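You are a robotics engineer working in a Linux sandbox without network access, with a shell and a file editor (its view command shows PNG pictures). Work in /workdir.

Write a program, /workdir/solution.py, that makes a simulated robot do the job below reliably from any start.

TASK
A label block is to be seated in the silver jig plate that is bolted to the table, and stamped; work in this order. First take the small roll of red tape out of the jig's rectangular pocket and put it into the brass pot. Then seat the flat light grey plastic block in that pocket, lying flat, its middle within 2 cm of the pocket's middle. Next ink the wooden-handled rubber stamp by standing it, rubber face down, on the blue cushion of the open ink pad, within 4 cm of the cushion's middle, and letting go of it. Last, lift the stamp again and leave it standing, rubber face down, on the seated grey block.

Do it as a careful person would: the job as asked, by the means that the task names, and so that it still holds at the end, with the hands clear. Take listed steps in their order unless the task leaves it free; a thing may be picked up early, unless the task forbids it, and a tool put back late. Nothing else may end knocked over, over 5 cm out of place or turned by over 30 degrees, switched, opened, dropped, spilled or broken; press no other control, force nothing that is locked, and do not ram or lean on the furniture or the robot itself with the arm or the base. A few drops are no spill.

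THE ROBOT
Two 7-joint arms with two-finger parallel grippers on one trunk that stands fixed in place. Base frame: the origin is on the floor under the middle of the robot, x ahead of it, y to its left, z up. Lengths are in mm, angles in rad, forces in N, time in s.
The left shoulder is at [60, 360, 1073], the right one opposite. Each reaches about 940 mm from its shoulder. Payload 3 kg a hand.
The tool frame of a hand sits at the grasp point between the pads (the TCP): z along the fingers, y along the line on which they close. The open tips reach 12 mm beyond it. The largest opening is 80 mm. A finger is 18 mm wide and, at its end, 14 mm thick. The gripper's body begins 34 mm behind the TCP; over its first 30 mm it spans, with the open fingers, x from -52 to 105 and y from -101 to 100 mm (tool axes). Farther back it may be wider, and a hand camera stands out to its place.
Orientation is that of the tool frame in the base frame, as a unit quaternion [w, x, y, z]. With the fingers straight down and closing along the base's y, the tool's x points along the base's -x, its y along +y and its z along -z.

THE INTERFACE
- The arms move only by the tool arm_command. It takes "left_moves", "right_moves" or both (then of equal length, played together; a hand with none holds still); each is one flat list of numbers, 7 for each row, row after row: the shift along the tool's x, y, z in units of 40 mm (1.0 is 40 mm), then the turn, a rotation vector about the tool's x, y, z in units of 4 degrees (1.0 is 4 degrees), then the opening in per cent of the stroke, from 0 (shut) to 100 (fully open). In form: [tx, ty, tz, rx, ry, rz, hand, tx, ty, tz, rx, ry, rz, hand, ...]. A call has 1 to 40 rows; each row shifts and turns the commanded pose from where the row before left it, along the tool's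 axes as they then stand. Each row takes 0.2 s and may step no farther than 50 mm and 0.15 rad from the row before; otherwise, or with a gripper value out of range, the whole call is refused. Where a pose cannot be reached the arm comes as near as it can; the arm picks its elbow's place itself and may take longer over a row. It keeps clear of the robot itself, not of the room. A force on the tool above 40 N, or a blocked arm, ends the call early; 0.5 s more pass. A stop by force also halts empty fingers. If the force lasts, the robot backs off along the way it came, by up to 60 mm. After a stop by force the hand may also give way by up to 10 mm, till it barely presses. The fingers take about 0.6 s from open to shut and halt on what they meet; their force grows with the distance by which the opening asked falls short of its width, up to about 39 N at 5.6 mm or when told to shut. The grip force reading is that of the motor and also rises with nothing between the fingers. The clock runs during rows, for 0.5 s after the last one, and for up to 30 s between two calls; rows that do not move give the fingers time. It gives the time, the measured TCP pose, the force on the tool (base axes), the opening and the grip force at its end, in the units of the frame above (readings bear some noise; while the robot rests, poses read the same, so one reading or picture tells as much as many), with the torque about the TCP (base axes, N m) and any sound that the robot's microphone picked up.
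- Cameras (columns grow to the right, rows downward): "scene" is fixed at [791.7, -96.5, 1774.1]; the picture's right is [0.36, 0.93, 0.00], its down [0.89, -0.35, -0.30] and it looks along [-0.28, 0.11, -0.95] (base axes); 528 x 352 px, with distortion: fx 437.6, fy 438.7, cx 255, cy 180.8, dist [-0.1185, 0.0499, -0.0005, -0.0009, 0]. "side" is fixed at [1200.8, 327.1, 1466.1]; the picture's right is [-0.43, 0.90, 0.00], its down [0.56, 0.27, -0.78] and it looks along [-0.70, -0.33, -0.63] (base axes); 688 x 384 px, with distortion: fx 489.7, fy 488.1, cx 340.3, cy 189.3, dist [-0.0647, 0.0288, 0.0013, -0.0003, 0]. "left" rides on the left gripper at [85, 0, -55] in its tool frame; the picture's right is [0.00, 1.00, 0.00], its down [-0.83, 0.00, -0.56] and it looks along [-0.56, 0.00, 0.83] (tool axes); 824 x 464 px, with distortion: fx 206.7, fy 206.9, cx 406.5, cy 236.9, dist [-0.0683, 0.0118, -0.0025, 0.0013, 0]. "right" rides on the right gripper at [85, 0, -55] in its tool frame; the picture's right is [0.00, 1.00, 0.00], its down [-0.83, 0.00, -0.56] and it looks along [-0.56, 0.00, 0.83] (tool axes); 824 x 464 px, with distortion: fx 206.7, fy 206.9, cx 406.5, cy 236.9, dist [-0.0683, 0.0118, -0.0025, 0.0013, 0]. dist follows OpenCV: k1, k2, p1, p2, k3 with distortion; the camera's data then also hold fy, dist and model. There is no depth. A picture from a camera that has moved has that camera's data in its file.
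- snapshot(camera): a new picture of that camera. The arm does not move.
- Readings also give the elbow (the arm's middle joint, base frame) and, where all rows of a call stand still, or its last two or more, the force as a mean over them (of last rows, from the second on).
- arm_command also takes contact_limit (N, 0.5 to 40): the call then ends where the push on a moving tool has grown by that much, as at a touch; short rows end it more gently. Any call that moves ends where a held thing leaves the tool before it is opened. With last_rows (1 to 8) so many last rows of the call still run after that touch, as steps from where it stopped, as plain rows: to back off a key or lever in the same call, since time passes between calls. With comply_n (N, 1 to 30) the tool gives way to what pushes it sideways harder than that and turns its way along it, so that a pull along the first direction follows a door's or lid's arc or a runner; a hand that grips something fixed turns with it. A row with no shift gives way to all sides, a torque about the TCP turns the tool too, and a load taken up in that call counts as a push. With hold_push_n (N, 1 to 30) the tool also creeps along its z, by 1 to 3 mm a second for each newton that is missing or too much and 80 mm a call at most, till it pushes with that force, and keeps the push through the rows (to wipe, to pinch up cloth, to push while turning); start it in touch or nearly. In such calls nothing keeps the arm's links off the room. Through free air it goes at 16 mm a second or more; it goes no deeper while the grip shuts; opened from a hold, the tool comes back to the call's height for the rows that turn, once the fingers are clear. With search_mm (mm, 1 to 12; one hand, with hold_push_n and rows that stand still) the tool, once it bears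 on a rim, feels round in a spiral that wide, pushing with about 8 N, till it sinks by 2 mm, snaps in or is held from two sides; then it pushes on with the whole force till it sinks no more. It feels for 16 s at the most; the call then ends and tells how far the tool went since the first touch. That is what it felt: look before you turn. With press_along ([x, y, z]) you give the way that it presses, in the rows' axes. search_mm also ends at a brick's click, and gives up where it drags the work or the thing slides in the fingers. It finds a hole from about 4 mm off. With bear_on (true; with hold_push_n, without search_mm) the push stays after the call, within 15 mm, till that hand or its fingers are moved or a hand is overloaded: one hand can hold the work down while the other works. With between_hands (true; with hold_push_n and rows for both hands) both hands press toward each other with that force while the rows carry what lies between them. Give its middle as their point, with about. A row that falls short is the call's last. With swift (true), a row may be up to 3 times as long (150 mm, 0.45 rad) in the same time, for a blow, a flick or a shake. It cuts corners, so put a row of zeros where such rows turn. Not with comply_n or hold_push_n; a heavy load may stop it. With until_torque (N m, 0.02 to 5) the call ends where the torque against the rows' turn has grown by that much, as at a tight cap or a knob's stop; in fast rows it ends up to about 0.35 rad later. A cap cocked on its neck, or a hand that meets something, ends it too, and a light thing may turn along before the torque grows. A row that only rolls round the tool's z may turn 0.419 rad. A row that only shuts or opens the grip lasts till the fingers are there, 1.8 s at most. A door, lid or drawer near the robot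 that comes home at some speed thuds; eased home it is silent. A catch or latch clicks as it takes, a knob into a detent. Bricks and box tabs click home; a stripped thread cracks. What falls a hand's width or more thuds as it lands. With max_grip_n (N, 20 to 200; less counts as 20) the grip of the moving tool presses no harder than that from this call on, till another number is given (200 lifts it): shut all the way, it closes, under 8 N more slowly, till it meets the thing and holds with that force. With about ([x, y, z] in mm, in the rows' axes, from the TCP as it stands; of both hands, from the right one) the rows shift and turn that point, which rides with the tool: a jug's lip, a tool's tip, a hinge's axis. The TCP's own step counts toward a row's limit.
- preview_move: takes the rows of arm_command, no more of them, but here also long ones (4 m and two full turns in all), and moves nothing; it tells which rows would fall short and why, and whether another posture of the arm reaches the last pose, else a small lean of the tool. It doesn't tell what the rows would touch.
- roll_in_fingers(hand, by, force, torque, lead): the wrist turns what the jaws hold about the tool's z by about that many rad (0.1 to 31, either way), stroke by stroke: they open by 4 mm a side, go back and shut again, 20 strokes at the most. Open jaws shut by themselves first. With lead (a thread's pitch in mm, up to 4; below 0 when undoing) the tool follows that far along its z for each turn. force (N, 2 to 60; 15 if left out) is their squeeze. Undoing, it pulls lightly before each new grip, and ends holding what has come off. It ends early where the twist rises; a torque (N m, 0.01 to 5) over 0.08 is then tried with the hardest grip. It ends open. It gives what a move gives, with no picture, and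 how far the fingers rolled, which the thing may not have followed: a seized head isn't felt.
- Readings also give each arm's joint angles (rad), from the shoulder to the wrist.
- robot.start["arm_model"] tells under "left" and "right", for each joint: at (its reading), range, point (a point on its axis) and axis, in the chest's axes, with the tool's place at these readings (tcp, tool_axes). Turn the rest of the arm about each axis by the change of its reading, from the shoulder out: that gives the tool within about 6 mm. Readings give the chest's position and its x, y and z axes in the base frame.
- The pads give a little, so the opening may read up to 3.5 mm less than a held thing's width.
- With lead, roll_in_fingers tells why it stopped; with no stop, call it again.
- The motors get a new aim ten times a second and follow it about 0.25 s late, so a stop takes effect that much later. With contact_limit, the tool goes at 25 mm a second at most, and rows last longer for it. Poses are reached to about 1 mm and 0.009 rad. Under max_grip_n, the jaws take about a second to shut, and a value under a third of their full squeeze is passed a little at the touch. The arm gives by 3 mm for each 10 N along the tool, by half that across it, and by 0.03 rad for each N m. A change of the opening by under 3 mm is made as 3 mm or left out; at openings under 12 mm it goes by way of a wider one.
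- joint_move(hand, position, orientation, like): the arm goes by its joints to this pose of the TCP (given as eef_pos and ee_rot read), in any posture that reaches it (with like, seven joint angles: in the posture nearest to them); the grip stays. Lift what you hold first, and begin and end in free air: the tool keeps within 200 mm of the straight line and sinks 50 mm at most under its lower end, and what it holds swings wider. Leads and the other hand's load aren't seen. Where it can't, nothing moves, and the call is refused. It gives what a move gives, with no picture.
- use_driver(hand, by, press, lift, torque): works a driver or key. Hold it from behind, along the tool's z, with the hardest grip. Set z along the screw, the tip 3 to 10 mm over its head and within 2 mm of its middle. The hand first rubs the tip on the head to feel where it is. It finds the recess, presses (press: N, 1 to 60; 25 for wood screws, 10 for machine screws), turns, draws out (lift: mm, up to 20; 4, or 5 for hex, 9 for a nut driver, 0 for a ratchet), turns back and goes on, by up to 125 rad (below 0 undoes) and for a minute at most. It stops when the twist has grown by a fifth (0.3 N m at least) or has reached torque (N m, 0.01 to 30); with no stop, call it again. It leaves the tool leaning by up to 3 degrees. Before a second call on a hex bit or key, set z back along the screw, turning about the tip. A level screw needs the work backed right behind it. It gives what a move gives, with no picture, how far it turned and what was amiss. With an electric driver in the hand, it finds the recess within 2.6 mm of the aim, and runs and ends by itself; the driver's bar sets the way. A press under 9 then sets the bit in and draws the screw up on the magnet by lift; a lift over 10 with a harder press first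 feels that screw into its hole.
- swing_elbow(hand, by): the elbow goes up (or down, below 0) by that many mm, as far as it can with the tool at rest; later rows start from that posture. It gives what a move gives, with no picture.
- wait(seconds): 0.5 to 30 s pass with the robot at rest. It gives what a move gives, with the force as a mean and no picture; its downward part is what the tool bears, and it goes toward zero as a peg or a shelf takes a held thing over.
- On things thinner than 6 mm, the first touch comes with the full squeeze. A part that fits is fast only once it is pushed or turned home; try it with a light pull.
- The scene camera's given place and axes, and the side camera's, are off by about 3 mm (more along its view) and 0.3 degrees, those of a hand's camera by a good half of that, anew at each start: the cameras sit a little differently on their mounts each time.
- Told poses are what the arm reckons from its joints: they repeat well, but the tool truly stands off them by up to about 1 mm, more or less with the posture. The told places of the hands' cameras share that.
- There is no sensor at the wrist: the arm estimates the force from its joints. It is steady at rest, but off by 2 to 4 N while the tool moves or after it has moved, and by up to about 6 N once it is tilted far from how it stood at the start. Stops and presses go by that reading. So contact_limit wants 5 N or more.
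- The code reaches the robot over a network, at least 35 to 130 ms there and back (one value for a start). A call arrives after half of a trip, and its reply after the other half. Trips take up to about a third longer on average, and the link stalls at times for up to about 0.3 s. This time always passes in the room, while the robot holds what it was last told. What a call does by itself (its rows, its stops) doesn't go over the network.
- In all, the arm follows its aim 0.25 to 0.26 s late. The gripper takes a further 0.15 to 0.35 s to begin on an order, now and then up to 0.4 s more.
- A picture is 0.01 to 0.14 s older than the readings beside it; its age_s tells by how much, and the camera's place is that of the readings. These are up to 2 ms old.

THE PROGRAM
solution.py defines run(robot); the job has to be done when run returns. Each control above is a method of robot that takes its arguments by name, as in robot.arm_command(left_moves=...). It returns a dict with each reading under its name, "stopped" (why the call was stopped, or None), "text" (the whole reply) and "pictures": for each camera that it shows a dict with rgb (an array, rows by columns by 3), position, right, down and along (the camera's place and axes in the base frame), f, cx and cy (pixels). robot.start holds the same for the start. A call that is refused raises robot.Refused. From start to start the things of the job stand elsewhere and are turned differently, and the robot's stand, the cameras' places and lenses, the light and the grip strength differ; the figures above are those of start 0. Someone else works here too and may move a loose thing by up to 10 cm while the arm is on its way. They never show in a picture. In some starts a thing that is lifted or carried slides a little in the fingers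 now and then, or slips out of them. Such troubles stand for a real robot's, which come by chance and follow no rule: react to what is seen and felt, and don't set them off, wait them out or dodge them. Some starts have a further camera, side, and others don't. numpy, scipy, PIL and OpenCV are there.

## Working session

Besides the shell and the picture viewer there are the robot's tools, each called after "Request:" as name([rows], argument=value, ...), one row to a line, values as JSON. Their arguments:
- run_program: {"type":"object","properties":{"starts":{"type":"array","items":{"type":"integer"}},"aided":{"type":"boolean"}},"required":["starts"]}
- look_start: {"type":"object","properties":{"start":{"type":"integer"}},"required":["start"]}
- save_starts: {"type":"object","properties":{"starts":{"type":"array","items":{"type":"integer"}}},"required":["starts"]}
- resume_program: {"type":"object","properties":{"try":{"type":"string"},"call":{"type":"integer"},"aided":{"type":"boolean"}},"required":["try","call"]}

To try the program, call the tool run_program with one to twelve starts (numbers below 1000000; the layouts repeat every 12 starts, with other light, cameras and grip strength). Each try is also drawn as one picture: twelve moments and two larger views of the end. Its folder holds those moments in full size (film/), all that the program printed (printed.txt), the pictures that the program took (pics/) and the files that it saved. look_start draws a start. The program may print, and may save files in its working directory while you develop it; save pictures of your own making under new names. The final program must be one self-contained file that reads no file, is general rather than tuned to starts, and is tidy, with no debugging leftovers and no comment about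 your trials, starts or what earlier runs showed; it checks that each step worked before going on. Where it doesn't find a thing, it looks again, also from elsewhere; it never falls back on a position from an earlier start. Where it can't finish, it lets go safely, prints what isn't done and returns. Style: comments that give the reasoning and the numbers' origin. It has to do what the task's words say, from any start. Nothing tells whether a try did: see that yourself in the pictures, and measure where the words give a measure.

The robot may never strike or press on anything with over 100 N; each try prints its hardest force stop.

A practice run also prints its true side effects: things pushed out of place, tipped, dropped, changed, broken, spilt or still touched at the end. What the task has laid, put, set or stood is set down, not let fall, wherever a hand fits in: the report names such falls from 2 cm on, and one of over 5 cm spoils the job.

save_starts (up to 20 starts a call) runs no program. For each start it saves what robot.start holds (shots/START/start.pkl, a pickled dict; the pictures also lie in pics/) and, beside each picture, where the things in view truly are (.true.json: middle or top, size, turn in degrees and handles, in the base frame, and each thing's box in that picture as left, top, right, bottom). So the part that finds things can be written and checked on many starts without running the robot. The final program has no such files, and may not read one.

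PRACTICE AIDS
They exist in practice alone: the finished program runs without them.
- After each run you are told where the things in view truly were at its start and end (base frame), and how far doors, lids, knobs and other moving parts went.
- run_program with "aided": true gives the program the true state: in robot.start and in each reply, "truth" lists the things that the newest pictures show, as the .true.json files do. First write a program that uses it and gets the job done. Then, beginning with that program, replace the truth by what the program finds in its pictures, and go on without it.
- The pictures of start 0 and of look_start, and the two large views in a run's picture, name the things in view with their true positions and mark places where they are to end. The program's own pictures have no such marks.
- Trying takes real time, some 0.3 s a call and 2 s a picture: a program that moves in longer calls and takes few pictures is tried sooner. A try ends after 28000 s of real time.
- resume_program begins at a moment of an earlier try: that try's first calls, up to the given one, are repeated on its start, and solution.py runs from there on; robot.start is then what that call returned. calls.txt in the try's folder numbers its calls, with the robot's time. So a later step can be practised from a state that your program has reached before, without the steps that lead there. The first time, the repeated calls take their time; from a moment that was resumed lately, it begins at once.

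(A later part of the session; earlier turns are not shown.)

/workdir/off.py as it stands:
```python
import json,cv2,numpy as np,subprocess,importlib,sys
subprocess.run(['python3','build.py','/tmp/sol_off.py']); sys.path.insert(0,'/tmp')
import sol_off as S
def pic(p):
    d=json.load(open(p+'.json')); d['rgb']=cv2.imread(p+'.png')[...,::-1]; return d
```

```bash
cd /workdir && cat src/e_plan.py
```

```text
# ---------------------------------------------------------------- planning

HOVER = 60.0  # the hand looks once more from this far above a grip


def cost_of(option):
    return option[0]


def strain(arm, pose, points, obstacles):
    """How awkward a pose is, or None where it is out of reach or in something's way."""
    slack, twist = min(arm.slack(pose), arm.slack(shifted(pose, HOVER * UP))), abs(arm.twist(pose))
    if slack < 5 or twist > 152:
        return None
    wrist = arm.wrist(pose)  # with its bulge it takes 80 mm
    clearance = min(obstacles.clearance(placed(points, pose)),
                    obstacles.clearance(wrist[None]) - 80, wrist[2] - TABLE - 80)
    failures = sum(apart(pose, other) < 40 and np.abs(wrap(pose - other)[3:]).max() < 25 for other in arm.shunned)
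    if clearance < obstacles.margin or failures > 2:
        return None
    return max(35 - slack, 0) + 1.5 * max(30 - clearance, 0) + 0.3 * max(twist - 110, 0) + 60 * failures


def effort(start, end):
    """The cost of a move, on the scale of `strain`."""
    change = np.abs(end - start)
    return 0.02 * np.linalg.norm(change[:3]) + 0.05 * change[3] + 0.1 * change[4:].sum()


def ranked(arm, start, options, gap, obstacles, spread=15.0):
    """The possible ones of (cost, pose, note), cheapest first, with the move from
    start and their strain added; those dearer than the best by the spread are left out."""
    options = [(cost, arm.wound(pose), note) for cost, pose, note in options]
    options = sorted(((cost + effort(start, pose), pose, note) for cost, pose, note in options), key=cost_of)
    result, best = [], np.inf
    for cost, pose, note in options:
        if cost > best + spread:
            break
        extra = strain(arm, pose, hand_points(gap), obstacles)
        if extra is not None:
            result.append((cost + extra, pose, note))
            best = min(best, cost + extra)
    return sorted(result, key=cost_of)


def taut(heights):
    """The lowest string that passes over all these heights."""
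    heights, index = np.array(heights), np.arange(len(heights))
    for first, last in itertools.combinations(index, 2):
        span = index[first:last + 1]
        heights[span] = np.maximum(heights[span], np.interp(span, (first, last), heights[[first, last]]))
    return heights


def paths(arm, bench, goal):
    """Ways to a pose over or round what stands between, the best first.

    A load is carried low, so that it takes no harm if it slips, and over the bench.
    """
    start, held, points = arm.pose, arm.held, hand_points(round(arm.gap))
    obstacles = bench.obstacles(but=[held.name] if held else [], with_top=True)
    margin, detours = 25.0, [0]
    if held:
        points = np.vstack([points, *held.parts()])
        margin, detours = 15.0, [0, 50, -50, 100, -100, 160, -160]
    across = heading(bearing(goal - start) + 90)
    found = []
    for detour in detours:
        via = shifted((start + goal) / 2, detour * across)
        if detour and on_map(bench.inside, placed(held.at, via)) < 50:
            continue
        path = np.array([start, *between(start, via, 25.0, 7.0), *between(via, goal, 25.0, 7.0)])
        needed = np.array([pose[2] + obstacles.lift(placed(points, pose), margin) for pose in path])
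        needed = np.max([needed, np.append(needed[1:], 0), np.append(0, needed[:-1])], axis=0)
        needed[[0, -1]] = np.maximum(needed[[0, -1]], (start[2], goal[2]))
        path[:, 2] = taut(np.maximum(needed, TABLE))
        found.append((3 * path[:, 2].mean() + 0.4 * (apart(start, via) + apart(via, goal)), [*path, goal]))
    return [path for _, path in sorted(found, key=cost_of)]


def route(arm, bench, poses, spare=0.0):
    """The best way to the first of these poses that the arm can take from its present
    posture, so that it also gets through the others and up again.  Or None."""
    obstacles, beyond = bench.all_round(), [*poses[1:], arm.aloft(poses[-1])]
    return next((path for path in paths(arm, bench, poses[0])
                 if arm.chain.follow(arm.joints, [arm.pose, *path, *beyond], obstacles, spare) is not None), None)


YAWS = range(0, 360, 15)


def tips_below(pitch):
    """How far the fingers' lowest corners are under the TCP."""
    return TIP * math.cos(math.radians(pitch)) + 9 * math.sin(math.radians(abs(pitch)))


# Each of these yields (cost, the hand's pose, the thing as it would lie in the hand).


def grip_about(thing, point, yaw, pitch, depth):
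    """A grip with the pads about a point and the fingers' lowest corners that deep under it."""
    pose = pose_at(point + (tips_below(pitch) - depth) * UP - 0.1 * pitch * heading(yaw), yaw, pitch)
    return pose, in_hand(thing, pose)


def grips_on_flat_tape(tape):
    """From outside, leaning by 30 degrees, so that a quarter turn stands it on edge with
    the hand still off the bench.  The fingers' lowest corners stay 6 mm above its underside."""
    for yaw in YAWS:
        yield 0.0, *grip_about(Thing('tape', tape.at, turn('z', yaw)), tape.at, yaw, 30, 3.0)


def grips_on_standing_tape(tape):
    """By its faces, near the top of its wall: so it reaches the pot's floor while the
    gripper's body is still above the rim.  The ring is round, so any lean gives the same hold."""
    held = Thing('tape', (0, 0, 26), turn('x', 90))
    for side, pitch in itertools.product((90, -90), (0, 15, -15, 30, -30)):
        pose = pose_at(tape.at, bearing(tape.axes[:, 2]) + side, pitch)
        yield 0.2 * abs(pitch), shifted(pose, -axes_of(pose) @ held.at), held


def grips_on_standing_stamp(stamp):
    """By the round knob, from any side; leaning the hand adds up to 105 mm of reach."""
    for yaw, pitch in itertools.product(YAWS, (0, 15, -15, 30, -30, 45, -45, -55)):
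        pose = pose_at(stamp.at + (KNOB - 2) * UP, yaw, pitch)
        yield 0.3 * abs(pitch), pose, in_hand(stamp, pose)


def grips_askew_on_stamp(stamp):
    """The same with the closing line tipped too, which turns the wide gripper edgewise to a
    tall neighbour.  Up to 25 degrees both pads still meet the knob, above its neck."""
    for yaw, pitch, roll in itertools.product(YAWS, (0, 15, -15, 30, -30, 45, -45), (12, -12, 25, -25)):
        pose = pose_at(stamp.at + (KNOB - 2) * UP, yaw, pitch, roll)
        yield 0.3 * abs(pitch) + 0.6 * abs(roll), pose, in_hand(stamp, pose)


def grips_on_lying_stamp(stamp):
    """By the knob, from its end, leaning so that a quarter turn stands it up."""
    for (side, pitch), skew in itertools.product(((0, -35), (0, -45), (0, -55), (180, 35)), (0, 20, -20)):
        yaw = bearing(stamp.axes[:, 2]) + side + skew
        yield 0.5 * (abs(pitch + 45) + abs(skew)), *grip_about(stamp, stamp.at + KNOB * stamp.axes[:, 2], yaw, pitch, 9.0)


def grips_anyhow(thing):
    """Any hold that will do to carry the tape or the fallen stamp out of a bad place, lying as it lies."""
    axis = bearing(thing.axes[:, 2])
    if thing.name == 'tape':
        holds = [(0, (0, 0, 0), YAWS if thing.upright else (axis, axis + 180))]
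    else:  # the knob; the base by its length or its width; the base by its thickness, beside the neck
        holds = [(0, (0, 0, KNOB), np.add.outer((axis, axis + 180), (0, 20, -20)).ravel())]
        holds += [(10 + 5 * across, (x, 0, 8.5), bearing(thing.axes[:, across]) + np.array([90, -90]))
                  for x, across in ((0, 0), (22, 1), (-22, 1), (22, 2), (-22, 2))
                  if abs(thing.axes[2, across]) < 0.1 and x * thing.axes[2, 0] > -5]
    for cost, point, yaws in holds:
        for yaw, pitch in itertools.product(yaws, (30, 15, 0, -15, -30, -45)):
            yield cost + 0.2 * abs(pitch), *grip_about(thing, thing.at + thing.axes @ point, yaw, pitch,
                                                       3.0 if thing.upright else 9.0)


# Each of these yields (cost, the hand's pose with the thing set down, None).

def places_on_edge(held, spots):
    """The tape on edge.  The closing line stays level, and a tilt in the fingers is undone."""
    tilt = np.degrees(np.arctan2(-held.axes[0, 2], -held.axes[2, 2]))  # 30 as gripped flat
    pitches = [wrap(tilt - 90, 180)] if abs(held.axes[1, 2]) < 0.5 else [0, 15, 30]
    for (cost, spot), yaw, pitch in itertools.product(spots, range(0, 360, 30), pitches):
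        pose = pose_at(spot + TAPE_RADIUS * UP, yaw, max(pitch, -64))
        yield cost + 0.2 * max(pitch, 0), shifted(pose, -axes_of(pose) @ held.at), None


def places_in_pot(held, pot):
    """The fingers' roots have 5 mm of room in the mouth, so the hand may lean but little."""
    for yaw, pitch in itertools.product(YAWS, (0, 6, -6, 12, -12)):
        pose = pose_at(pot.at + (POT_FLOOR + TAPE_RADIUS) * UP, yaw, pitch)
        yield 2.0 * abs(pitch), shifted(pose, -axes_of(pose) @ held.at), None


def places_on_face(held, base, size):
    """The stamp on the cushion or the block, its whole rubber 4 mm in from the face's edges."""
    top = base.at + size[2] * UP
    for angle in (0, 10, -10, 20, -20, 30, -30, 45, -45, 60, -60, 90):
        reach = np.abs(turn('z', angle)[:2, :2]) @ (31, 16)
        room = np.array(size[:2]) / 2 - reach - 4
        if room.min() < 0:
            continue
        for flip, along, across in itertools.product((0, 180), (0, 1, -1), (0, 1, -1)):
            offset = np.minimum(room, (18, 10)) * (along, across)
            at = top + base.axes @ [*offset, 0]
            yield (0.25 * abs(angle) + 1.2 * np.linalg.norm(offset),
                   hand_for(held, at, turn('z', base.yaw + angle + flip)), None)


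def places_on_bench(held, spots):
    for (cost, spot), yaw in itertools.product(spots, range(0, 360, 30)):
        yield cost, hand_for(held, spot, turn('z', yaw)), None


def places_like(held, rests):
    for cost, rest in rests:
        yield cost, hand_for(held, rest.at, rest.axes), None


def views_from_above(point):
    """The camera at a point; straight under it, it sees no side faces of what lies there.
    It looks 34 degrees toward the fingers, so the hand leans the other way."""
    for yaw in range(0, 360, 30):
        pose = pose_at(point, yaw, -18)
        yield 0.0, shifted(pose, -axes_of(pose) @ CAMERA), None


def presses_on(block, spot, angles):
    """Both fingertips on the block about a spot, as far apart as it has room for."""
    for angle, pitch in itertools.product(angles, (0, 15, -15, 30, -30)):
        room = np.array(BLOCK[:2]) / 2 - np.abs(spot) - 12
        gap = min(2 * np.min(room / np.maximum(np.abs(heading(angle + 90)[:2]), 0.01)) - 14, 72)
        at = block.at + block.axes @ [*spot, 0] + (BLOCK[2] + tips_below(pitch)) * UP
        yield 0.2 * (72 - gap) + 0.5 * abs(pitch) + 3 * (pitch < 0), pose_at(at, block.yaw + angle, pitch), round(gap)


class Scoop:
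    """The hand as it holds the block by its faces.

    Its fingers point along a heading and slope down; `side` says whether its
    camera is to their left (1) or their right (-1).
    """

    OVERHANG = 26.0  # of the block's 80 mm: its middle stays 14 mm on the bench
    BITE = 19.0      # how far the lower finger reaches under it, 7 mm short of the bench

    def __init__(self, arm, side, forward, slope):
        self.arm, self.side, self.forward = arm, side, heading(forward)
        self.angles = (forward - 90 * side, 0.0, -(90 - slope) * side)
        self.along = self.forward * np.cos(np.radians(slope)) - UP * np.sin(np.radians(slope))
        self.above = self.forward * np.sin(np.radians(slope)) + UP * np.cos(np.radians(slope))

    def with_tip(self, point, gap):
        """The pose that has the lower fingertip's inner edge at a point."""
        return self.arm.wound(pose_at(point - TIP * self.along + gap / 2 * self.above, *self.angles))

    def with_far_edge(self, point):
        """The pose that has the held block's lower far edge at a point."""
        return self.with_tip(point - (BLOCK[1] - self.BITE) * self.along, BLOCK[2])

    def taking(self, middle):
        """The way to a block at the edge with the jaws 40 mm open: down beside the bench, in
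        with the lower tip 14 mm under the block, up till that tips it, and away with it."""
        far_edge = middle + BLOCK[1] / 2 * self.forward
        under = self.with_tip(far_edge - (BLOCK[1] - self.BITE) * self.forward - 14 * UP, 40.0)
        before, grip = shifted(under, -35 * self.along), self.with_far_edge(far_edge)
        return [shifted(before, 50 * UP - 10 * self.forward), shifted(before, -10 * self.forward), before,
                under, grip, shifted(grip, 25 * UP + 30 * self.forward)]

    def laying(self, middle):
        """The way to lay the block: down on its far edge; then, with the jaws 48 mm open, the
        lower fingertip lets the near edge down along an arc, and is drawn out from under it."""
        far_edge = middle + BLOCK[1] / 2 * self.forward
        down = self.with_far_edge(far_edge)
        arc = [self.with_tip(far_edge + reach * (np.sin(slope) * UP - np.cos(slope) * self.forward), 48.0)
               for slope, reach in zip(np.radians([30, 20, 13, 11]), (66, 70, 74, 78))]
        return [shifted(down, 25 * UP), down, *arc, shifted(arc[-1], -18 * self.forward),
                shifted(arc[-1], 60 * UP - 28 * self.forward)]


def grip_width(held):
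    if held.name == 'tape':
        return TAPE_WIDTH if abs(held.axes[1, 2]) > 0.5 else 2 * TAPE_RADIUS
    if held.name == 'stamp':  # by its base or by its knob
        return np.abs(held.axes[1]) @ (62, 32, 17) if np.linalg.norm(held.at) < 40 else 30.0
    return BLOCK[2]


def opening_for(held):
    """The opening with which the fingers come to a thing and leave it."""
    return min(round(grip_width(held)) + 30, STROKE)
```

```bash
cd /workdir && sed -n 1,300p src/f_job.py
```

```text
# ---------------------------------------------------------------- the job

class Job:
    def __init__(self, robot):
        self.robot, self.bench = robot, Bench()
        self.things = self.bench.things
        self.arms = [Arm(robot, 'right'), Arm(robot, 'left')]
        self.busy = None  # the arm that is out over the bench
        self.seated = self.inked = False
        self.touched = None  # the block as it was thought to lie at a touch that didn't move it

    # -- getting about and looking

    def travel(self, arm, poses):
        """Bring one arm to the first of these poses, in a posture that is good for the others too.

        The other arm is put out of the way first.  Along straight paths the elbow drifts,
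        so an empty hand that would end up awkwardly rises and goes by its joints instead.
        """
        if self.busy is not arm:
            self.retire()
        self.busy = arm
        path, all_round = route(arm, self.bench, poses, spare=float(not arm.held)), self.bench.all_round()
        if not arm.held and not (path and arm.drift(path, all_round) < max(abs(arm.joints[2]) + 0.1, 0.8)):
            # The poses may have shifted a little since they were planned.
            joints = arm.posture_for(poses, all_round) or arm.posture_for(poses, all_round, spare=0.4)
            if not joints:
                arm.fail(poses[0], 'no posture leads there')
            self.rise(arm)
            arm.swing(arm.aloft(poses[0]), joints)
            path = route(arm, self.bench, poses)
        if not path:
            arm.fail(poses[0], 'no way leads there')
        arm.preview(path + poses[1:2])
        arm.move(*path)

    def rise(self, arm):
        """Up to where a move by the joints is safe.  If a joint's stop is in the way, the hand
        leans less or more, or turns, as it goes; failing that, 220 mm over the bench has to do."""
        tops = [arm.aloft(pose_at(arm.pose[:3], arm.pose[3] + spin, *np.clip(lean * arm.pose[4:], -65, 65)))
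                for spin, lean in itertools.product((0, 45, -45), (1.0, 0.5, 0.0, 1.5, 2.5))]
        path = next(filter(None, (route(arm, self.bench, [top]) for top in tops)), None)
        arm.send(arm.rows(path or paths(arm, self.bench, tops[0])[0], 45.0, 7.0))
        if arm.pose[2] < TABLE + 220:
            raise Setback(f'the {arm.side} arm cannot rise')

    def retire(self):
        """The busy arm goes off to its own side, above the cabinet and out of the scene camera's way."""
        if self.busy:
            arm, inward = self.busy, self.bench.inward
            place = arm.shoulder + 400 * heading(inward + 42 * arm.sign)
            self.travel(arm, [arm.wound(pose_at((place[0], place[1], 1150.0), inward + 20 * arm.sign))])
            self.busy = None

    def scene(self):
        picture = self.robot.snapshot(camera='scene')['pictures']['scene']
        return View(picture, [part for arm in self.arms for part in arm.body()])

    def begin(self):
        """Get the arms out of the picture, then chart the bench."""
        self.bench.find_top(self.scene())
        for self.busy in self.arms:
            self.busy.set_gap(STROKE)
            self.busy.calibrate()
            self.retire()
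        views = [self.scene()] + [arm.view() for arm in self.arms]
        self.bench.find_top(views[0], views[1:])
        missing, shoulders = self.bench.update(views[0], NAMES), [arm.shoulder for arm in self.arms]
        self.bench.chart_fixtures(views, shoulders)
        if missing:  # till it is found, a thing passes for a fixture
            self.survey()
            self.bench.chart_fixtures(views, shoulders)

    def survey(self):
        """Find the things anew; what the scene camera misses, the hands look for."""
        self.retire()
        bench = self.bench
        # The jig is bolted down, and on the jig the block can't be told from afar.
        settled = ['jig'] + ['block'] * self.block_on_jig()
        wanted = [name for name in NAMES if name not in self.things or name not in settled]
        missing = bench.update(self.scene(), wanted, ['block'], within=np.inf)
        self.seated &= self.block_on_jig()
        left = heading(bench.inward + 90)
        middle = bench.edge - left * (bench.edge @ left) + 130 * heading(bench.inward)
        places = [self.things[name].at for name in (*missing, 'pot', 'jig') if name in self.things]
        for place in places + [middle + offset * left for offset in (0, 250, -250, 500, -500)]:
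            if missing and on_map(bench.top, place):
                with contextlib.suppress(Setback):
                    arm = self.view_from_above((*place[:2], TABLE), 240.0)
                    missing = bench.update(arm.view(), missing, within=np.inf)
        if missing:
            raise Setback(f'the {" and the ".join(missing)} cannot be found')

    def block_on_jig(self):
        jig, block = self.things.get('jig'), self.things.get('block')
        return bool(jig and block and jig.covers(block.at, JIG))

    def look(self, arm, *wanted):
        """Refresh what the hand's camera shows.  What is wanted and not there may have been moved or may
        blend with what is behind it, so it is looked for from higher up, and then by the scene camera."""
        view = arm.view()
        others = ['pad', 'pot', 'stamp'] + ['tape'] * (not self.bench.tape_in_pot())
        if arm.held:
            others = [name for name in others if name != arm.held.name]
            arm.check_hold(view)
        missing = self.bench.update(view, wanted, others)
        if missing and arm.slack(shifted(arm.pose, 70 * UP)) > 5:
            arm.move(shifted(arm.pose, 70 * UP))
            view = arm.view()
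            missing = self.bench.update(view, missing)
        if missing:
            missing = self.bench.update(self.scene(), missing)
        if missing:
            raise Setback(f'the {" and the ".join(missing)} is not where it was')
        return view

    def choose(self, options, gap, but=(), arms=None, lift=0.0, then=lambda pose, note: []):
        """The cheapest option that an arm gets down to from `lift` above it, and on from,
        as a plan: (arm, poses, note), the poses being above it, at it, and what follows."""
        obstacles, all_round, options = self.bench.obstacles(but), self.bench.all_round(), list(options)
        found = [(cost, arm, pose, note) for arm in arms or self.arms
                 for cost, pose, note in ranked(arm, arm.pose, options, gap, obstacles, spread=40.0)]
        for _, arm, pose, note in sorted(found, key=cost_of)[:30]:
            poses = [shifted(pose, lift * UP), pose, *then(pose, note)]
            if route(arm, self.bench, poses) if arm.held else arm.posture_for(poses, all_round):
                return arm, poses, note
        raise Setback('no pose of a hand is free and in reach')

    def view_from_above(self, point, height=190.0):
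        """Bring a camera over a point; gives its arm."""
        arm, poses, _ = self.choose(views_from_above(point + height * UP), STROKE)
        self.travel(arm, poses)
        return arm

    def hover_over(self, plan, *needed):
        """Go above the planned pose and look; plan anew till the plan holds at close range."""
        arm, poses, note = plan()
        for _ in range(4):
            self.travel(arm, poses)
            self.look(arm, *needed)
            last, above, (arm, poses, note) = arm, poses[0], plan()
            change = poses[0] - above
            if (arm is last and np.linalg.norm(change[:3]) < 20 and np.abs(change[3:]).max() < 10
                    and route(arm, self.bench, poses)):
                arm.move(poses[0])
                return arm, poses[1], note
        raise Setback('things do not stay where they are')

    # -- the tape and the stamp: picking up and setting down

    def beneath(self, point):
        """The flat things in or on which a point is."""
        return [key for key, size in (('jig', JIG), ('pad', CUSHION), ('block', BLOCK))
                if self.things[key].covers(point, size)]

    def plan_transfer(self, name, grips, places, target):
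        """The best (arm, poses, hold) for a grip after which there is also a place, or None."""
        thing = self.things[name]
        here = self.bench.obstacles(but=[name, *self.beneath(thing.at)])
        there = self.bench.obstacles(but=[name, *target])
        plans, best, grips = [], np.inf, list(grips(thing))
        for arm in self.arms:
            for cost, pose, held in ranked(arm, arm.pose, grips, opening_for(grips[0][2]), here, spread=np.inf):
                if cost > best + 10:
                    break
                for extra, end, _ in ranked(arm, pose, places(held), opening_for(held), there)[:4]:
                    best = min(best, cost + extra)
                    plans.append((cost + extra, arm, pose, held, end))
        all_round = self.bench.all_round()
        for _, arm, pose, held, end in sorted(plans, key=cost_of)[:80]:
            above = shifted(pose, HOVER * UP)
            poses = [above, pose, above, shifted(end, HOVER * UP), end]
            if arm.posture_for(poses, all_round):
                return arm, poses, held
        return None

    def spots_toward(self, name, start, goal):
        """(cost, place) of bare places on the way to a goal, from which one arm can go on to it."""
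        def stretch(arm, point, limit):  # 800 mm is the reach with a hand nearly upright, 880 leaning
            distance = apart(arm.shoulder, point)
            return 0.1 * max(distance - limit + 100, 0) + 100 * (distance > limit)

        spots = [(cost + 0.05 * (apart(spot, start) + apart(spot, goal))
                  + min(stretch(arm, spot, 850) + stretch(arm, goal, 800 if name == 'tape' else 880)
                        for arm in self.arms), spot) for cost, spot in self.bench.free_spots(name)
                 if min(apart(arm.shoulder, spot) for arm in self.arms) < 850]
        return sorted(spots, key=cost_of)[:40]

    def rests_for(self, thing, grips, spots):
        """(cost, pose) of the thing lying as it does on one of the spots, where a hand can give it one of the grips."""
        obstacles = self.bench.obstacles(but=[thing.name])
        for (cost, spot), yaw in itertools.product(spots, range(0, 360, 30)):
            axes = turn('z', yaw) @ thing.axes
            body = np.vstack(SHAPES[thing.name]) @ axes.T
            low, high = body.min(axis=0), body.max(axis=0)
            rest = Thing(thing.name, spot - (*(low + high)[:2] / 2, low[2]), axes)
            costs = [option[0] for arm in self.arms for option in ranked(arm, arm.pose, grips(rest), STROKE, obstacles, 0.0)]
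            if costs and (apart(rest.at, thing.at) > 40 or yaw and not thing.upright):
                yield cost + min(costs), rest

    def ways_for(self, name, goal, places):
        """(grips, places, what is at those places) for the tape or the stamp, the most direct first.

        Where it can't go to its goal in one grip (the tape lies flat, or no arm reaches both ends) it is
        stood on a bare place on the way.  Where it has fallen badly it is first laid somewhere better.
        """
        thing, at = self.things[name], self.things[goal].at
        spots = self.spots_toward(name, thing.at, at)
        if name == 'stamp':
            grips = grips_on_standing_stamp if thing.upright else grips_on_lying_stamp
            for grips in (grips, grips_askew_on_stamp) if thing.upright else (grips,):
                yield grips, places, self.beneath(at)
                yield grips, lambda held: places_on_bench(held, spots), []
        else:
            grips = grips_on_flat_tape if thing.upright else grips_on_standing_tape
            if not thing.upright:
                yield grips, places, [goal]
            yield grips, lambda held: places_on_edge(held, spots), []
        if name == 'tape' or not thing.upright:
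            rests = list(self.rests_for(thing, grips, spots[::2]))
            yield grips_anyhow, lambda held: places_like(held, rests), []

    def transfer(self, name, goal, places):
        """Take the tape or the stamp a step toward its goal."""
        def plan():
            for grips, way, target in self.ways_for(name, goal, places):
                found = self.plan_transfer(name, grips, way, target)
                if found:
                    return found[0], found[1], (found[2], way, target)
            raise Setback(f'no hand can take the {name} on')

        arm, pose, (held, way, target) = self.hover_over(plan, name)
        self.pick(arm, pose, held)
        self.set_down(arm, way, target)
        self.look(arm, name)

    def pick(self, arm, pose, held):
        arm.set_gap(opening_for(held))
        if arm.feel(pose, 10.0):
            arm.fail(pose, f'it met something on its way down to the {held.name}')
        arm.set_gap(0.0)
        if abs(arm.gap - grip_width(held)) > 6:
            arm.set_gap(opening_for(held))
            raise Setback(f'the fingers did not close on the {held.name}')
        arm.held = held
        arm.move(shifted(arm.pose, 20 * UP), step=10.0)

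    def set_down(self, arm, places, target):
        name = arm.held.name
        # Over the pot the tape has to clear the rim; elsewhere it is kept close to where it goes.
        height = POT_HEIGHT + 12 if 'pot' in target else 25.0
        needed = [key for key in target if key in ('pot', 'pad')]

        def plan():
            return self.choose(places(arm.held), opening_for(arm.held), [name, *target], [arm], height)

        for _ in range(3):
            _, pose, _ = self.hover_over(plan, *needed)
            arm.feel(shifted(pose, -12 * UP))
            if arm.pose[2] < pose[2] + 7:
                break
            arm.shunned.append(pose)
            arm.move(shifted(pose, height * UP), step=15.0)
        else:
            raise Setback(f'the {name} catches on something on its way down')
        held, arm.held = arm.held, None
        self.things[name] = in_room(held, arm.pose)
        self.things[name].doubt = 8.0
        arm.set_gap(arm.gap + 7 if 'pot' in target else opening_for(held))
        arm.move(shifted(arm.pose, max(height, HOVER) * UP), step=15.0)

    # -- the block

    def ways_to_lay(self, rest, forwards):
        """(cost, hand, poses, rest) for laying the block to rest there, the fingers pointing one of these ways.

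        A slope of 45 degrees lets it down most gently; the wrist's stop or the bench may ask for more.
        """
        obstacles = self.bench.obstacles(but=['block'], with_top=True)
        for arm, side, forward, slope in itertools.product(self.arms, (1, -1), forwards, (45, 54, 62)):
            hand = Scoop(arm, side, forward, slope)
            # The pocket is 4 mm wider than the block: its far edge goes down 3.5 mm from the wall.
            poses = hand.laying(rest.at - 1.5 * hand.forward)
            if (arm.slack(poses[0]) > 0 and min(obstacles.clearance(placed(HAND, pose)) for pose in poses) > 5
                    and arm.posture_for(poses, obstacles)):
                yield (abs(forward - forwards[0]) / 6 + slope - 45 + 10 * (side != arm.sign)
                       + max(40 - arm.slack(poses[0]), 0)), hand, poses, rest

    def ways_for_block(self, edge):
        """Lists of ways to lay the block, the best first.  It goes into the pocket, from before the jig or from
        behind it; failing that, to a bare place by the edge, 30 mm in, from which it can be taken anew."""
        block, inward = self.things['block'], self.bench.inward
        forward = inward + wrap(self.things['jig'].yaw + 90 - inward, 180)
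        ways = list(self.ways_to_lay(self.pocket(block), (forward, forward + 180)))
        yield ways
        obstacles = self.bench.obstacles(but=['block'])
        for goal in edge[::4]:
            rest = Thing('block', goal.at + (Scoop.OVERHANG + 30) * heading(inward), goal.axes, 15.0)
            if (obstacles.clearance(np.vstack(goal.parts() + rest.parts())) > 20
```

```bash
cd /workdir && sed -n 300,600p src/f_job.py; cat src/z_debug.py
```

```text
            if (obstacles.clearance(np.vstack(goal.parts() + rest.parts())) > 20
                    and next(self.ways_to_take([(0.0, goal, goal)], ways), None)):
                yield list(self.ways_to_lay(rest, [inward]))

    def slides_to(self, goal, obstacles):
        """The first leg of a free way for the block: straight, or else along the edge first.  Or None."""
        block, left = self.things['block'], heading(self.bench.inward + 90)
        corner = Thing('block', block.at + left * ((goal.at - block.at) @ left), goal.axes)
        face = SHAPES['block'][0] * (1, 1, 0)

        def room(start, end):
            return [obstacles.clearance(face @ turn('z', start.yaw + share * wrap(end.yaw - start.yaw)).T
                                        + (start.at + share * (end.at - start.at)) * (1, 1, 0))
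                    for share in np.linspace(0, 1, 9)]

        for legs in ([block, goal], [block, corner, goal]):
            rooms = [value for start, end in zip(legs, legs[1:]) for value in room(start, end)]
            if rooms[-1] > 0 and min(rooms) >= min(rooms[0], 10) - CELL - 0.5:  # no tighter than it lies now
                return max(12 - rooms[-1], 0) + 10 * len(legs), legs[1]
        return None

    def ways_to_take(self, stations, ways):
        """Of the stations (cost, the block overhanging, its next pose on the way there) and the ways to lay
        it, the pairs that one arm can join, the best first: (next pose, hand, poses to lay it, rest)."""
        bench, options = self.bench, []
        obstacles, all_round = bench.obstacles(but=['block']), bench.all_round()
        for (price, goal, leg), (cost, hand, laying, rest) in itertools.product(stations, ways):
            taking = Scoop(hand.arm, hand.side, bench.inward, 25).taking(goal.at)
            slack = min(hand.arm.slack(pose) for pose in taking)
            if slack > 15 and obstacles.clearance(placed(hand_points(40), taking[4])) > obstacles.margin:
                failures = sum(apart(taking[0], pose) < 40 for pose in hand.arm.shunned)
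                options.append((price + cost + 0.2 * max(80 - slack, 0) + 60 * failures, taking, leg, hand, laying, rest))
        return ((leg, hand, laying, rest) for _, taking, leg, hand, laying, rest in sorted(options, key=cost_of)[:60]
                if hand.arm.posture_for(taking + laying, all_round))

    def station(self):
        """Choose where on the front edge the block is to overhang; gives the best of `ways_to_take`."""
        bench, block = self.bench, self.things['block']
        obstacles, inward = bench.obstacles(but=['block']), heading(bench.inward)
        axes = turn('z', block.yaw + wrap(bench.inward + 90 - block.yaw, 180))
        foot = block.at + inward * (BLOCK[1] / 2 - Scoop.OVERHANG - bench.from_edge(block.at))
        edge = [Thing('block', (*(foot + offset * axes[:, 0])[:2], TABLE), axes) for offset in range(-600, 610, 10)]
        edge = [goal for goal in edge if on_map(bench.inside, goal.at + 60 * inward) > 65]
        legs = [(goal, self.slides_to(goal, obstacles)) for goal in edge]
        stations = [(leg[0] + 0.1 * apart(goal.at, foot), goal, leg[1]) for goal, leg in legs if leg]
        for ways in self.ways_for_block(edge):
            for way in self.ways_to_take(stations, ways):
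                return way
        raise Setback('the block has no free way to the edge')

    def plan_press(self, goal, spot, angles=range(0, 360, 30)):
        """Both fingertips on the block about a spot, so that they can go on with it to a goal."""
        block, obstacles = self.things['block'], self.bench.obstacles(but=['block', 'jig'])
        options = []
        for cost, pose, gap in presses_on(block, spot, angles):
            change = hand_for(in_hand(block, pose), goal.at, goal.axes) - pose
            change[3] = wrap(change[3])
            if min(obstacles.clearance(placed(hand_points(gap), pose + share * change))
                   for share in np.linspace(0, 1, 6)) > obstacles.margin:
                options.append((cost, pose, (gap, change)))
        return self.choose(options, 40, ['block', 'jig'], lift=HOVER, then=lambda pose, note: [pose + note[1]])

    def press(self, *aim):
        """Bring the fingertips down on the block; gives the arm, and its pose for the block at the goal."""
        needed = [] if self.block_on_jig() else ['block']
        arm, pose, (gap, change) = self.hover_over(lambda: self.plan_press(*aim), *needed)
        arm.set_gap(gap)
        arm.move(shifted(pose, 25 * UP))
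        if not arm.feel(pose_at((*pose[:2], min(pose[2], pose[2] + change[2]) - 5), *pose[3:])):
            del self.things['block']
            raise Setback('the fingers did not meet the block')
        return arm, pose + change

    def rub(self, arm, *poses):
        """From a touch, go through the poses on the level and lift off.  Aiming 2.5 mm lower makes the
        arm press with about 7 N; the pads hold the block better than the bench or the jig does, so it
        goes along.  A stop by force only cuts this short, since the block is checked afterwards."""
        level = [pose_at((*pose[:2], arm.pose[2] - 2.5), *pose[3:]) for pose in (arm.pose, *poses)]
        stopped = arm.send(arm.rows(level, 5.0, 3.0))
        if stopped and 'blocked' in stopped:
            arm.fail(poses[-1], stopped)
        arm.move(shifted(arm.pose, 30 * UP), step=15.0)

    def slide(self, goal):
        """Draw the block toward a goal, pressing on the half that stays on the bench."""
        block, spot = self.things['block'], (0.0, 8 * np.sign(goal.axes[:, 1] @ heading(self.bench.inward)))
        for _ in range(2):
            try:
                self.plan_press(goal, spot)
                break
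            except Setback:  # no one hand gets all the way, so half of it will do
                goal = Thing('block', (block.at + goal.at) / 2, turn('z', wrap(block.yaw - goal.yaw) / 2) @ goal.axes)
        arm, end = self.press(goal, spot)
        # Till the fingers were on it someone may have moved it, and from there it could go over the edge.
        # So it has to be seen in its place under the hand, or to have been there at the touch before too.
        block = self.things['block']
        if self.bench.block_in_place(arm.view()) or self.touched and apart(self.touched.at, block.at) < 6:
            self.rub(arm, end)
            self.things['block'], self.touched = Thing('block', goal.at, goal.axes, doubt=15.0), None
        else:
            arm.move(shifted(arm.pose, 30 * UP), step=15.0)
            self.touched = block

    def bring_block_to_edge(self):
        """The block is as wide as the hand opens and too flat to take from above,
        so it is drawn over the bench's edge to be taken by its faces."""
        bench = self.bench
        for _ in range(8):
            block = self.things['block']
            above = block.at + max(30 - bench.from_edge(block.at), 0) * heading(bench.inward)
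            view = self.look(self.view_from_above(above), 'block')
            block = self.things['block']
            if apart(block.at, above) > 40:  # it has been moved, and is seen aslant
                continue
            if not bench.fit_edge(view, block.at, 200.0, 25.0) and bench.from_edge(block.at) < 60:
                raise Setback('the edge of the bench is not in sight')
            goal, *way = self.station()
            if (abs(bench.from_edge(block.at) + Scoop.OVERHANG - BLOCK[1] / 2) < 3
                    and apart(goal.at, block.at) < 12 and abs(wrap(goal.yaw - block.yaw)) < 3):
                return way
            self.slide(goal)
        raise Setback('the block does not follow the fingers')

    def scoop(self, arm, side, laying):
        """Take the overhanging block by its faces.  The fingers slope by 25 degrees, which keeps
        the wrist above the bench; the lower one tips the block up to that slope before they shut."""
        block = self.things['block']
        hand = Scoop(arm, side, self.bench.inward + wrap(block.yaw + 90 - self.bench.inward, 180), 25)
        above, beside, before, under, grip, away = taking = hand.taking(block.at)
        arm.set_gap(40.0)
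        self.travel(arm, taking + laying)
        arm.preview([beside, before, under, grip, away])
        arm.move(beside, before, step=20.0)
        taken = not arm.feel(under, 8.0) and not arm.feel(grip, 10.0)
        if taken:
            arm.set_gap(0.0)
            taken = abs(arm.gap - BLOCK[2]) < 4
        if not taken:
            arm.set_gap(40.0)
            arm.move(*[under] * (arm.pose[2] > under[2] + 8), before, beside, above, step=8.0)
            raise Setback('the fingers did not get hold of the block')
        arm.held = Thing('block', (0, BLOCK[2] / 2, TIP - Scoop.BITE + BLOCK[1] / 2), turn('x', 90))
        arm.move(away, step=10.0)

    def lay(self, arm, poses):
        _, down, *arc, out, away = poses
        self.travel(arm, poses)
        arm.feel(shifted(down, -5 * UP))
        arm.held = None
        arm.set_gap(48.0)
        for pose in arc:
            arm.feel(pose)
        arm.move(shifted(arm.pose, (out - arc[-1])[:3]), step=4.0)
        arm.move(away, step=20.0)

    def fetch_block(self):
        jig = self.things['jig']
        if jig.doubt > 8:
            self.look(self.view_from_above(jig.at), 'jig')
        hand, laying, rest = self.bring_block_to_edge()
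        self.scoop(hand.arm, hand.side, laying)
        try:
            self.lay(hand.arm, laying)
        finally:
            if not hand.arm.held:  # laid or slipped: it counts as there till it is seen or felt not to be
                self.things['block'] = rest

    def pocket(self, block):
        """The block's pose when seated."""
        jig = self.things['jig']
        return Thing('block', jig.at + POCKET[2] * UP, turn('z', block.yaw + wrap(jig.yaw - block.yaw, 180)), 15.0)

    def settle_block(self):
        """Slide the block that lies on the jig till it sinks into the pocket, and feel that it has:
        the fingertips stand near opposite corners, and with an edge on the rim one is 4 mm higher."""
        block = self.things['block'] = self.bench.find_on_jig(self.view_from_above(self.things['jig'].at).view())
        goal = self.pocket(block)
        arm, end = self.press(goal, (0.0, 0.0), (60, 120, 240, 300))
        # Sunk, and seen to be in place: the pocket leaves it 2 mm each way, and the picture errs by 3.
        self.seated = abs(arm.pose[2] - end[2]) < 2 and apart(block.at, goal.at) < 7
        if self.seated:
            arm.move(shifted(arm.pose, 30 * UP), step=15.0)
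        else:  # to the pocket and round about it; once it has sunk, the fingers pass over it
            self.rub(arm, *[end + [*goal.axes @ (x, y, 0), twist, 0, 0] for x, y, twist in (
                (0, 0, 0), (0, 3, 0), (3, 3, 1.5), (3, -3, -1.5), (-3, -3, 1.5), (-3, 3, -1.5), (0, 0, 0))])
        self.things['block'] = goal

    # -- the whole

    def stands_on(self, base, size):
        """Whether the stamp stands there with its rubber, 32 mm wide, inside the edges."""
        stamp, base = self.things.get('stamp'), self.things.get(base)
        return bool(stamp and base and stamp.upright and base.covers(stamp.at, size, -14))

    def still_to_do(self):
        steps = (('putting the tape into the pot', self.bench.tape_in_pot()),
                 ('seating the block in the jig', self.seated),
                 ('inking the stamp', self.inked),
                 ('standing the stamp on the block', self.seated and self.stands_on('block', BLOCK)))
        return [name for name, done in steps if not done]

    def step(self):
        """Do the next thing that is still to do."""
        things = self.things
        if not self.bench.tape_in_pot():
            self.transfer('tape', 'pot', lambda held: places_in_pot(held, things['pot']))
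        elif not self.block_on_jig():
            self.fetch_block()
        elif not self.seated:
            self.settle_block()
        elif not self.inked:
            self.transfer('stamp', 'pad', lambda held: places_on_face(held, things['pad'], CUSHION))
            self.inked = self.stands_on('pad', CUSHION)
        else:
            self.transfer('stamp', 'block', lambda held: places_on_face(held, things['block'], BLOCK))

    def put_away(self, arm):
        """Set down what a hand still holds: the block where it came from, the others on a bare place."""
        name = arm.held.name
        if name == 'block':
            hand = Scoop(arm, 1 if arm.pose[5] < 0 else -1, self.bench.inward, 45)
            self.lay(arm, hand.laying(self.things['block'].at + Scoop.OVERHANG * hand.forward))
        else:
            spots = self.spots_toward(name, arm.pose, arm.pose)
            places = places_on_edge if name == 'tape' else places_on_bench
            self.set_down(arm, lambda held: places(held, spots), [])

    def back_off(self):
        """After a setback: set down what is still held, lift the hand clear and open it."""
        arm = self.busy
        if not arm:
            return
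        for _ in range(2):
            if arm.held:
                with contextlib.suppress(Setback):
                    self.put_away(arm)
        if arm.held:  # no plan is left: straight down till it rests on something
            arm.send(arm.rows([pose_at((*arm.pose[:2], TABLE), *arm.pose[3:])], 4.0, 2.0), contact_limit=6.0)
            arm.held = None
            arm.set_gap(min(arm.gap + 15, STROKE))
        along = axes_of(arm.pose)[:, 2]
        out = shifted(arm.pose, -25 * along * (along[2] > -0.8))  # fingers that lie low may be under something
        arm.send(arm.rows([out, shifted(out, 60 * UP)], 15.0, 7.0))
        arm.set_gap(STROKE)


def run(robot):
    job, unsure, setbacks = Job(robot), True, 0
    for _ in range(30):  # the job has seven steps; the rest is for setbacks
        try:
            if unsure:
                job.back_off()
                if not job.bench.fixtures:
                    job.begin()
                job.survey()
                if not job.still_to_do():
                    break
            job.step()
            setbacks = 0
            unsure = not job.still_to_do()  # the end is checked on a fresh look, with the hands away
        except Setback as setback:
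            print(f'A setback: {setback}.')
            unsure, setbacks = True, setbacks + 1
            if setbacks == 10:
                break
        job.bench.margin = MARGIN if setbacks < 2 else TIGHT
    if setbacks:
        with contextlib.suppress(Setback):
            job.back_off()
    with contextlib.suppress(Setback):
        job.retire()
    left = job.still_to_do()
    print(f'Not done: {"; ".join(left)}.' if left else 'All done.')

# ======================= debug only
import time as _time, pickle as _pickle, builtins as _b
np.set_printoptions(precision=1, suppress=True, linewidth=220)
_TN = {'tape': 'insulating tape', 'pot': 'brass oil pot', 'block': 'plastic test coupon', 'jig': 'pocket of the coupon jig', 'stamp': 'rubber stamp', 'pad': 'ink pad'}
_S = {'truth': [], 'n': 0, 't': 0, 'pics': [], 'calls': []}
def _true(name):
    for t in _S['truth'] or []:
        if t['name'] == _TN[name] and (('top' in t) == (name in ('jig', 'pad'))): return t
class _Robot:
    def __init__(s, robot): s.r = robot; s.start = robot.start; s.Refused = robot.Refused; _S['truth'] = robot.start.get('truth')
    def __getattr__(s, k):
        f = getattr(s.r, k)
        def g(**kw):
            r = f(**kw); _S['n'] += 1; _S['t'] = r.get('time_s', _S['t'])
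            _S['calls'].append((_S['n'], k, kw, {q: v for q, v in r.items() if q.startswith(('left_', 'right_')) or q == 'stopped'}))
            if k == 'snapshot':
                _S['truth'] = r.get('truth'); _S['pic'] = r['pictures'][kw['camera']]
                _S['pics'].append((_S['n'], kw['camera'], _S['pic']['position'], {n: _true(n) for n in _TN}))
                for n in _TN:
                    t = _true(n)
                    if t:
                        c = np.array(t.get('centre', t.get('top'))); o = _S.get(n)
                        if o is None or np.linalg.norm(o - c) > 1.5: print(f"      true {n} {c} yaw {t['yaw']:.0f} tilt {t.get('tilt', 0):.0f}  [{_S['n']}]"); _S[n] = c
            if k == 'joint_move': print(f"      hop {kw['hand']} off {np.degrees(np.abs(np.array(r[kw['hand'] + '_joint angles']) - kw['like']).max()):.0f}")
            if r.get('stopped') and 'as much as was asked' not in r['stopped']: print('      STOP', _S['n'], r['stopped'])
            if k == 'arm_command' and 'sound' in r['text'].lower(): print('      SOUND', _S['n'], [l for l in r['text'].split('\n') if 'sound' in l.lower()])
            return r
        return g
_update = Bench.update
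def _upd(self, view, wanted, others=(), **k):
    old = dict(self.things); found = _update(self, view, wanted, others, **k); out = ''
    for n in NAMES:
        th = self.things.get(n)
        if th is not None and th is not old.get(n):
            t = _true(n); out += f' | {n}'
            if t:
                c = np.array(t.get('centre', t.get('top'))); mid = th.at + th.axes @ [0, 0, 39 if n == 'stamp' else 0]
                out += f" e{(mid - c)[:2]}" + (f" {wrap(th.yaw - t['yaw'], 180):.1f}d" if n not in ('pot', 'tape') else '')
            else: out += f' {th.at} {th.yaw:.0f}'
            out += f" ±{th.doubt:.0f}" + ('' if th.upright else ' LYING')
    print(f"    see[{_S['n']}]{out}", *(['MISSING', found] if found else []))
    return found
Bench.update = _upd
def _trace(cls, name):
    f = getattr(cls, name)
    def g(self, *a, **k):
        print(f"  > {name} [{_S['n']}] t={_S['t']:.0f}", *[x.side if isinstance(x, Arm) else x for x in a if isinstance(x, (str, np.ndarray, Arm, int))], *([a[1][1]] if name == 'lay' else [a[0].at, a[0].yaw] if name == 'press' else []))
        return f(self, *a, **k)
    setattr(cls, name, g)
for _n in ('transfer', 'pick', 'set_down', 'press', 'scoop', 'lay', 'settle_block', 'survey', 'put_away'): _trace(Job, _n)
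_ch = Arm.check_hold
def _check(self, view):
    h0 = self.held; _ch(self, view); h = self.held; t = _true(h.name); th = in_room(h, self.pose)
    e = th.at + th.axes @ [0, 0, 39 if h.name == 'stamp' else 0] - t['centre'] if t else None
    print(f"    hold {h.name}", f"moved {h.at - h0.at} {np.degrees(np.arcsin((h.axes @ h0.axes.T)[0, 2])):.1f}d" if h is not h0 else '', f"err {e} tilt {np.degrees(np.arccos(min(abs(th.axes[2, 2]), 1))):.0f} true {t and t['tilt']}")
Arm.check_hold = _check
_feel = Arm.feel
def _f(self, pose, force=6.0):
    r = _feel(self, pose, force)
    if r: print(f"    touch [{_S['n']}] short by {self.pose[:3] - pose[:3]}")
    return r
Arm.feel = _f
_move = Arm.move
def _m(self, *poses, **k):
    q = self.chain.follow(self.joints, [self.pose, *poses], Obstacles([(0, np.zeros(GRID.shape[:2]))], 0)) if len(poses) > 4 else None
    _move(self, *poses, **k)
    if q is not None and np.abs(q - self.joints).max() > 0.2: print('      MODEL', np.degrees(q).round(), np.degrees(self.joints).round())
Arm.move = _m
_rub = Job.rub
def _r(self, arm, *poses):
    print(f"    rub dz {arm.pose[2] - poses[-1][2]:.1f} by {(poses[-1] - arm.pose)[[0, 1, 3]]}"); _rub(self, arm, *poses)
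Job.rub = _r
_foj = Bench.find_on_jig
def _fj(self, view):
    th = _foj(self, view); t = _true('block'); j = self.things['jig']
    print('    on jig', j.local(th.at)[:2], round(wrap(th.yaw - j.yaw, 180), 1), 'err', t and (th.at - t['centre'])[:2]); return th
Bench.find_on_jig = _fj
_log = []
def print(*a):
    _log.append(' '.join(str(round(x, 1) if isinstance(x, float) else x)[:900] for x in a))
    if _log[-1][0] != ' ': _b.print(_log[-1][:150])
_run = run
def run(robot):
    try: _run(_Robot(robot))
    except Exception:
        import traceback; print(traceback.format_exc()[-900:])
    print('END t', _S['t'], 'calls', _S['n'], 'cpu', round(_time.process_time()))
    open('log.txt', 'w').write('\n'.join(_log) + '\n'); _pickle.dump(_S['pics'], open('pics.pkl', 'wb')); _pickle.dump(_S['calls'], open('calls.pkl', 'wb'))
_bip = Bench.block_in_place
def _bi(self, view):
    r = _bip(self, view); t = _true('block'); print(f"    under hand[{_S['n']}]", r, 'off', t and (self.things['block'].at - t['centre'])[:2]); return r
Bench.block_in_place = _bi
```

```bash
cd /workdir && (python3 t_plan.py 0 1 2 3 4 5 > /tmp/pa.txt 2>&1 & python3 t_plan.py 6 7 8 9 10 11 > /tmp/pb.txt 2>&1; wait); cut -c1-200 /tmp/pa.txt /tmp/pb.txt; cat lg.sh
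```

```text
0:0 All done. tR tR sL sL  press 2 hops 3 rows 478 link 36 cpu 13 trouble 0 
1:0 All done. tR tR sL sL  press 2 hops 1 rows 510 link 37 cpu 14 trouble 0 
2:0 All done. tR tR sL sL  press 2 hops 4 rows 482 link 66 cpu 12 trouble 0 
3:0 All done. tR tR sR sR  press 2 hops 3 rows 498 link 61 cpu 12 trouble 0 
4:0 All done. tR tR tL sL sL  press 2 hops 5 rows 641 link 22 cpu 14 trouble 0 
5:0 All done. tR tR sR sR  press 2 hops 0 rows 442 link 37 cpu 11 trouble 0 
6:0 All done. tL tL sL sL  press 2 hops 2 rows 460 link 42 cpu 8 trouble 0 
7:0 All done. tR tL sR sR  press 2 hops 3 rows 537 link 38 cpu 10 trouble 0 
8:0 All done. tR tR sR sL  press 2 hops 5 rows 442 link 50 cpu 11 trouble 0 
9:0 All done. tR tL sL sL  press 2 hops 2 rows 588 link 27 cpu 12 trouble 0 
10:0 All done. tR tR sL sL  press 2 hops 4 rows 494 link 30 cpu 15 trouble 0 
11:0 All done. tR tL sR sR  press 2 hops 2 rows 530 link 30 cpu 12 trouble 0 
#!/bin/bash
# lg.sh run [pattern to drop]
tail -n +7 runs/$1/log.txt | grep -v -E "^    see\[[0-9]+\]$" | sed 's/stopped in row/row/; s/; the commanded pose.*//' | uniq | cut -c1-${2:-170}
```

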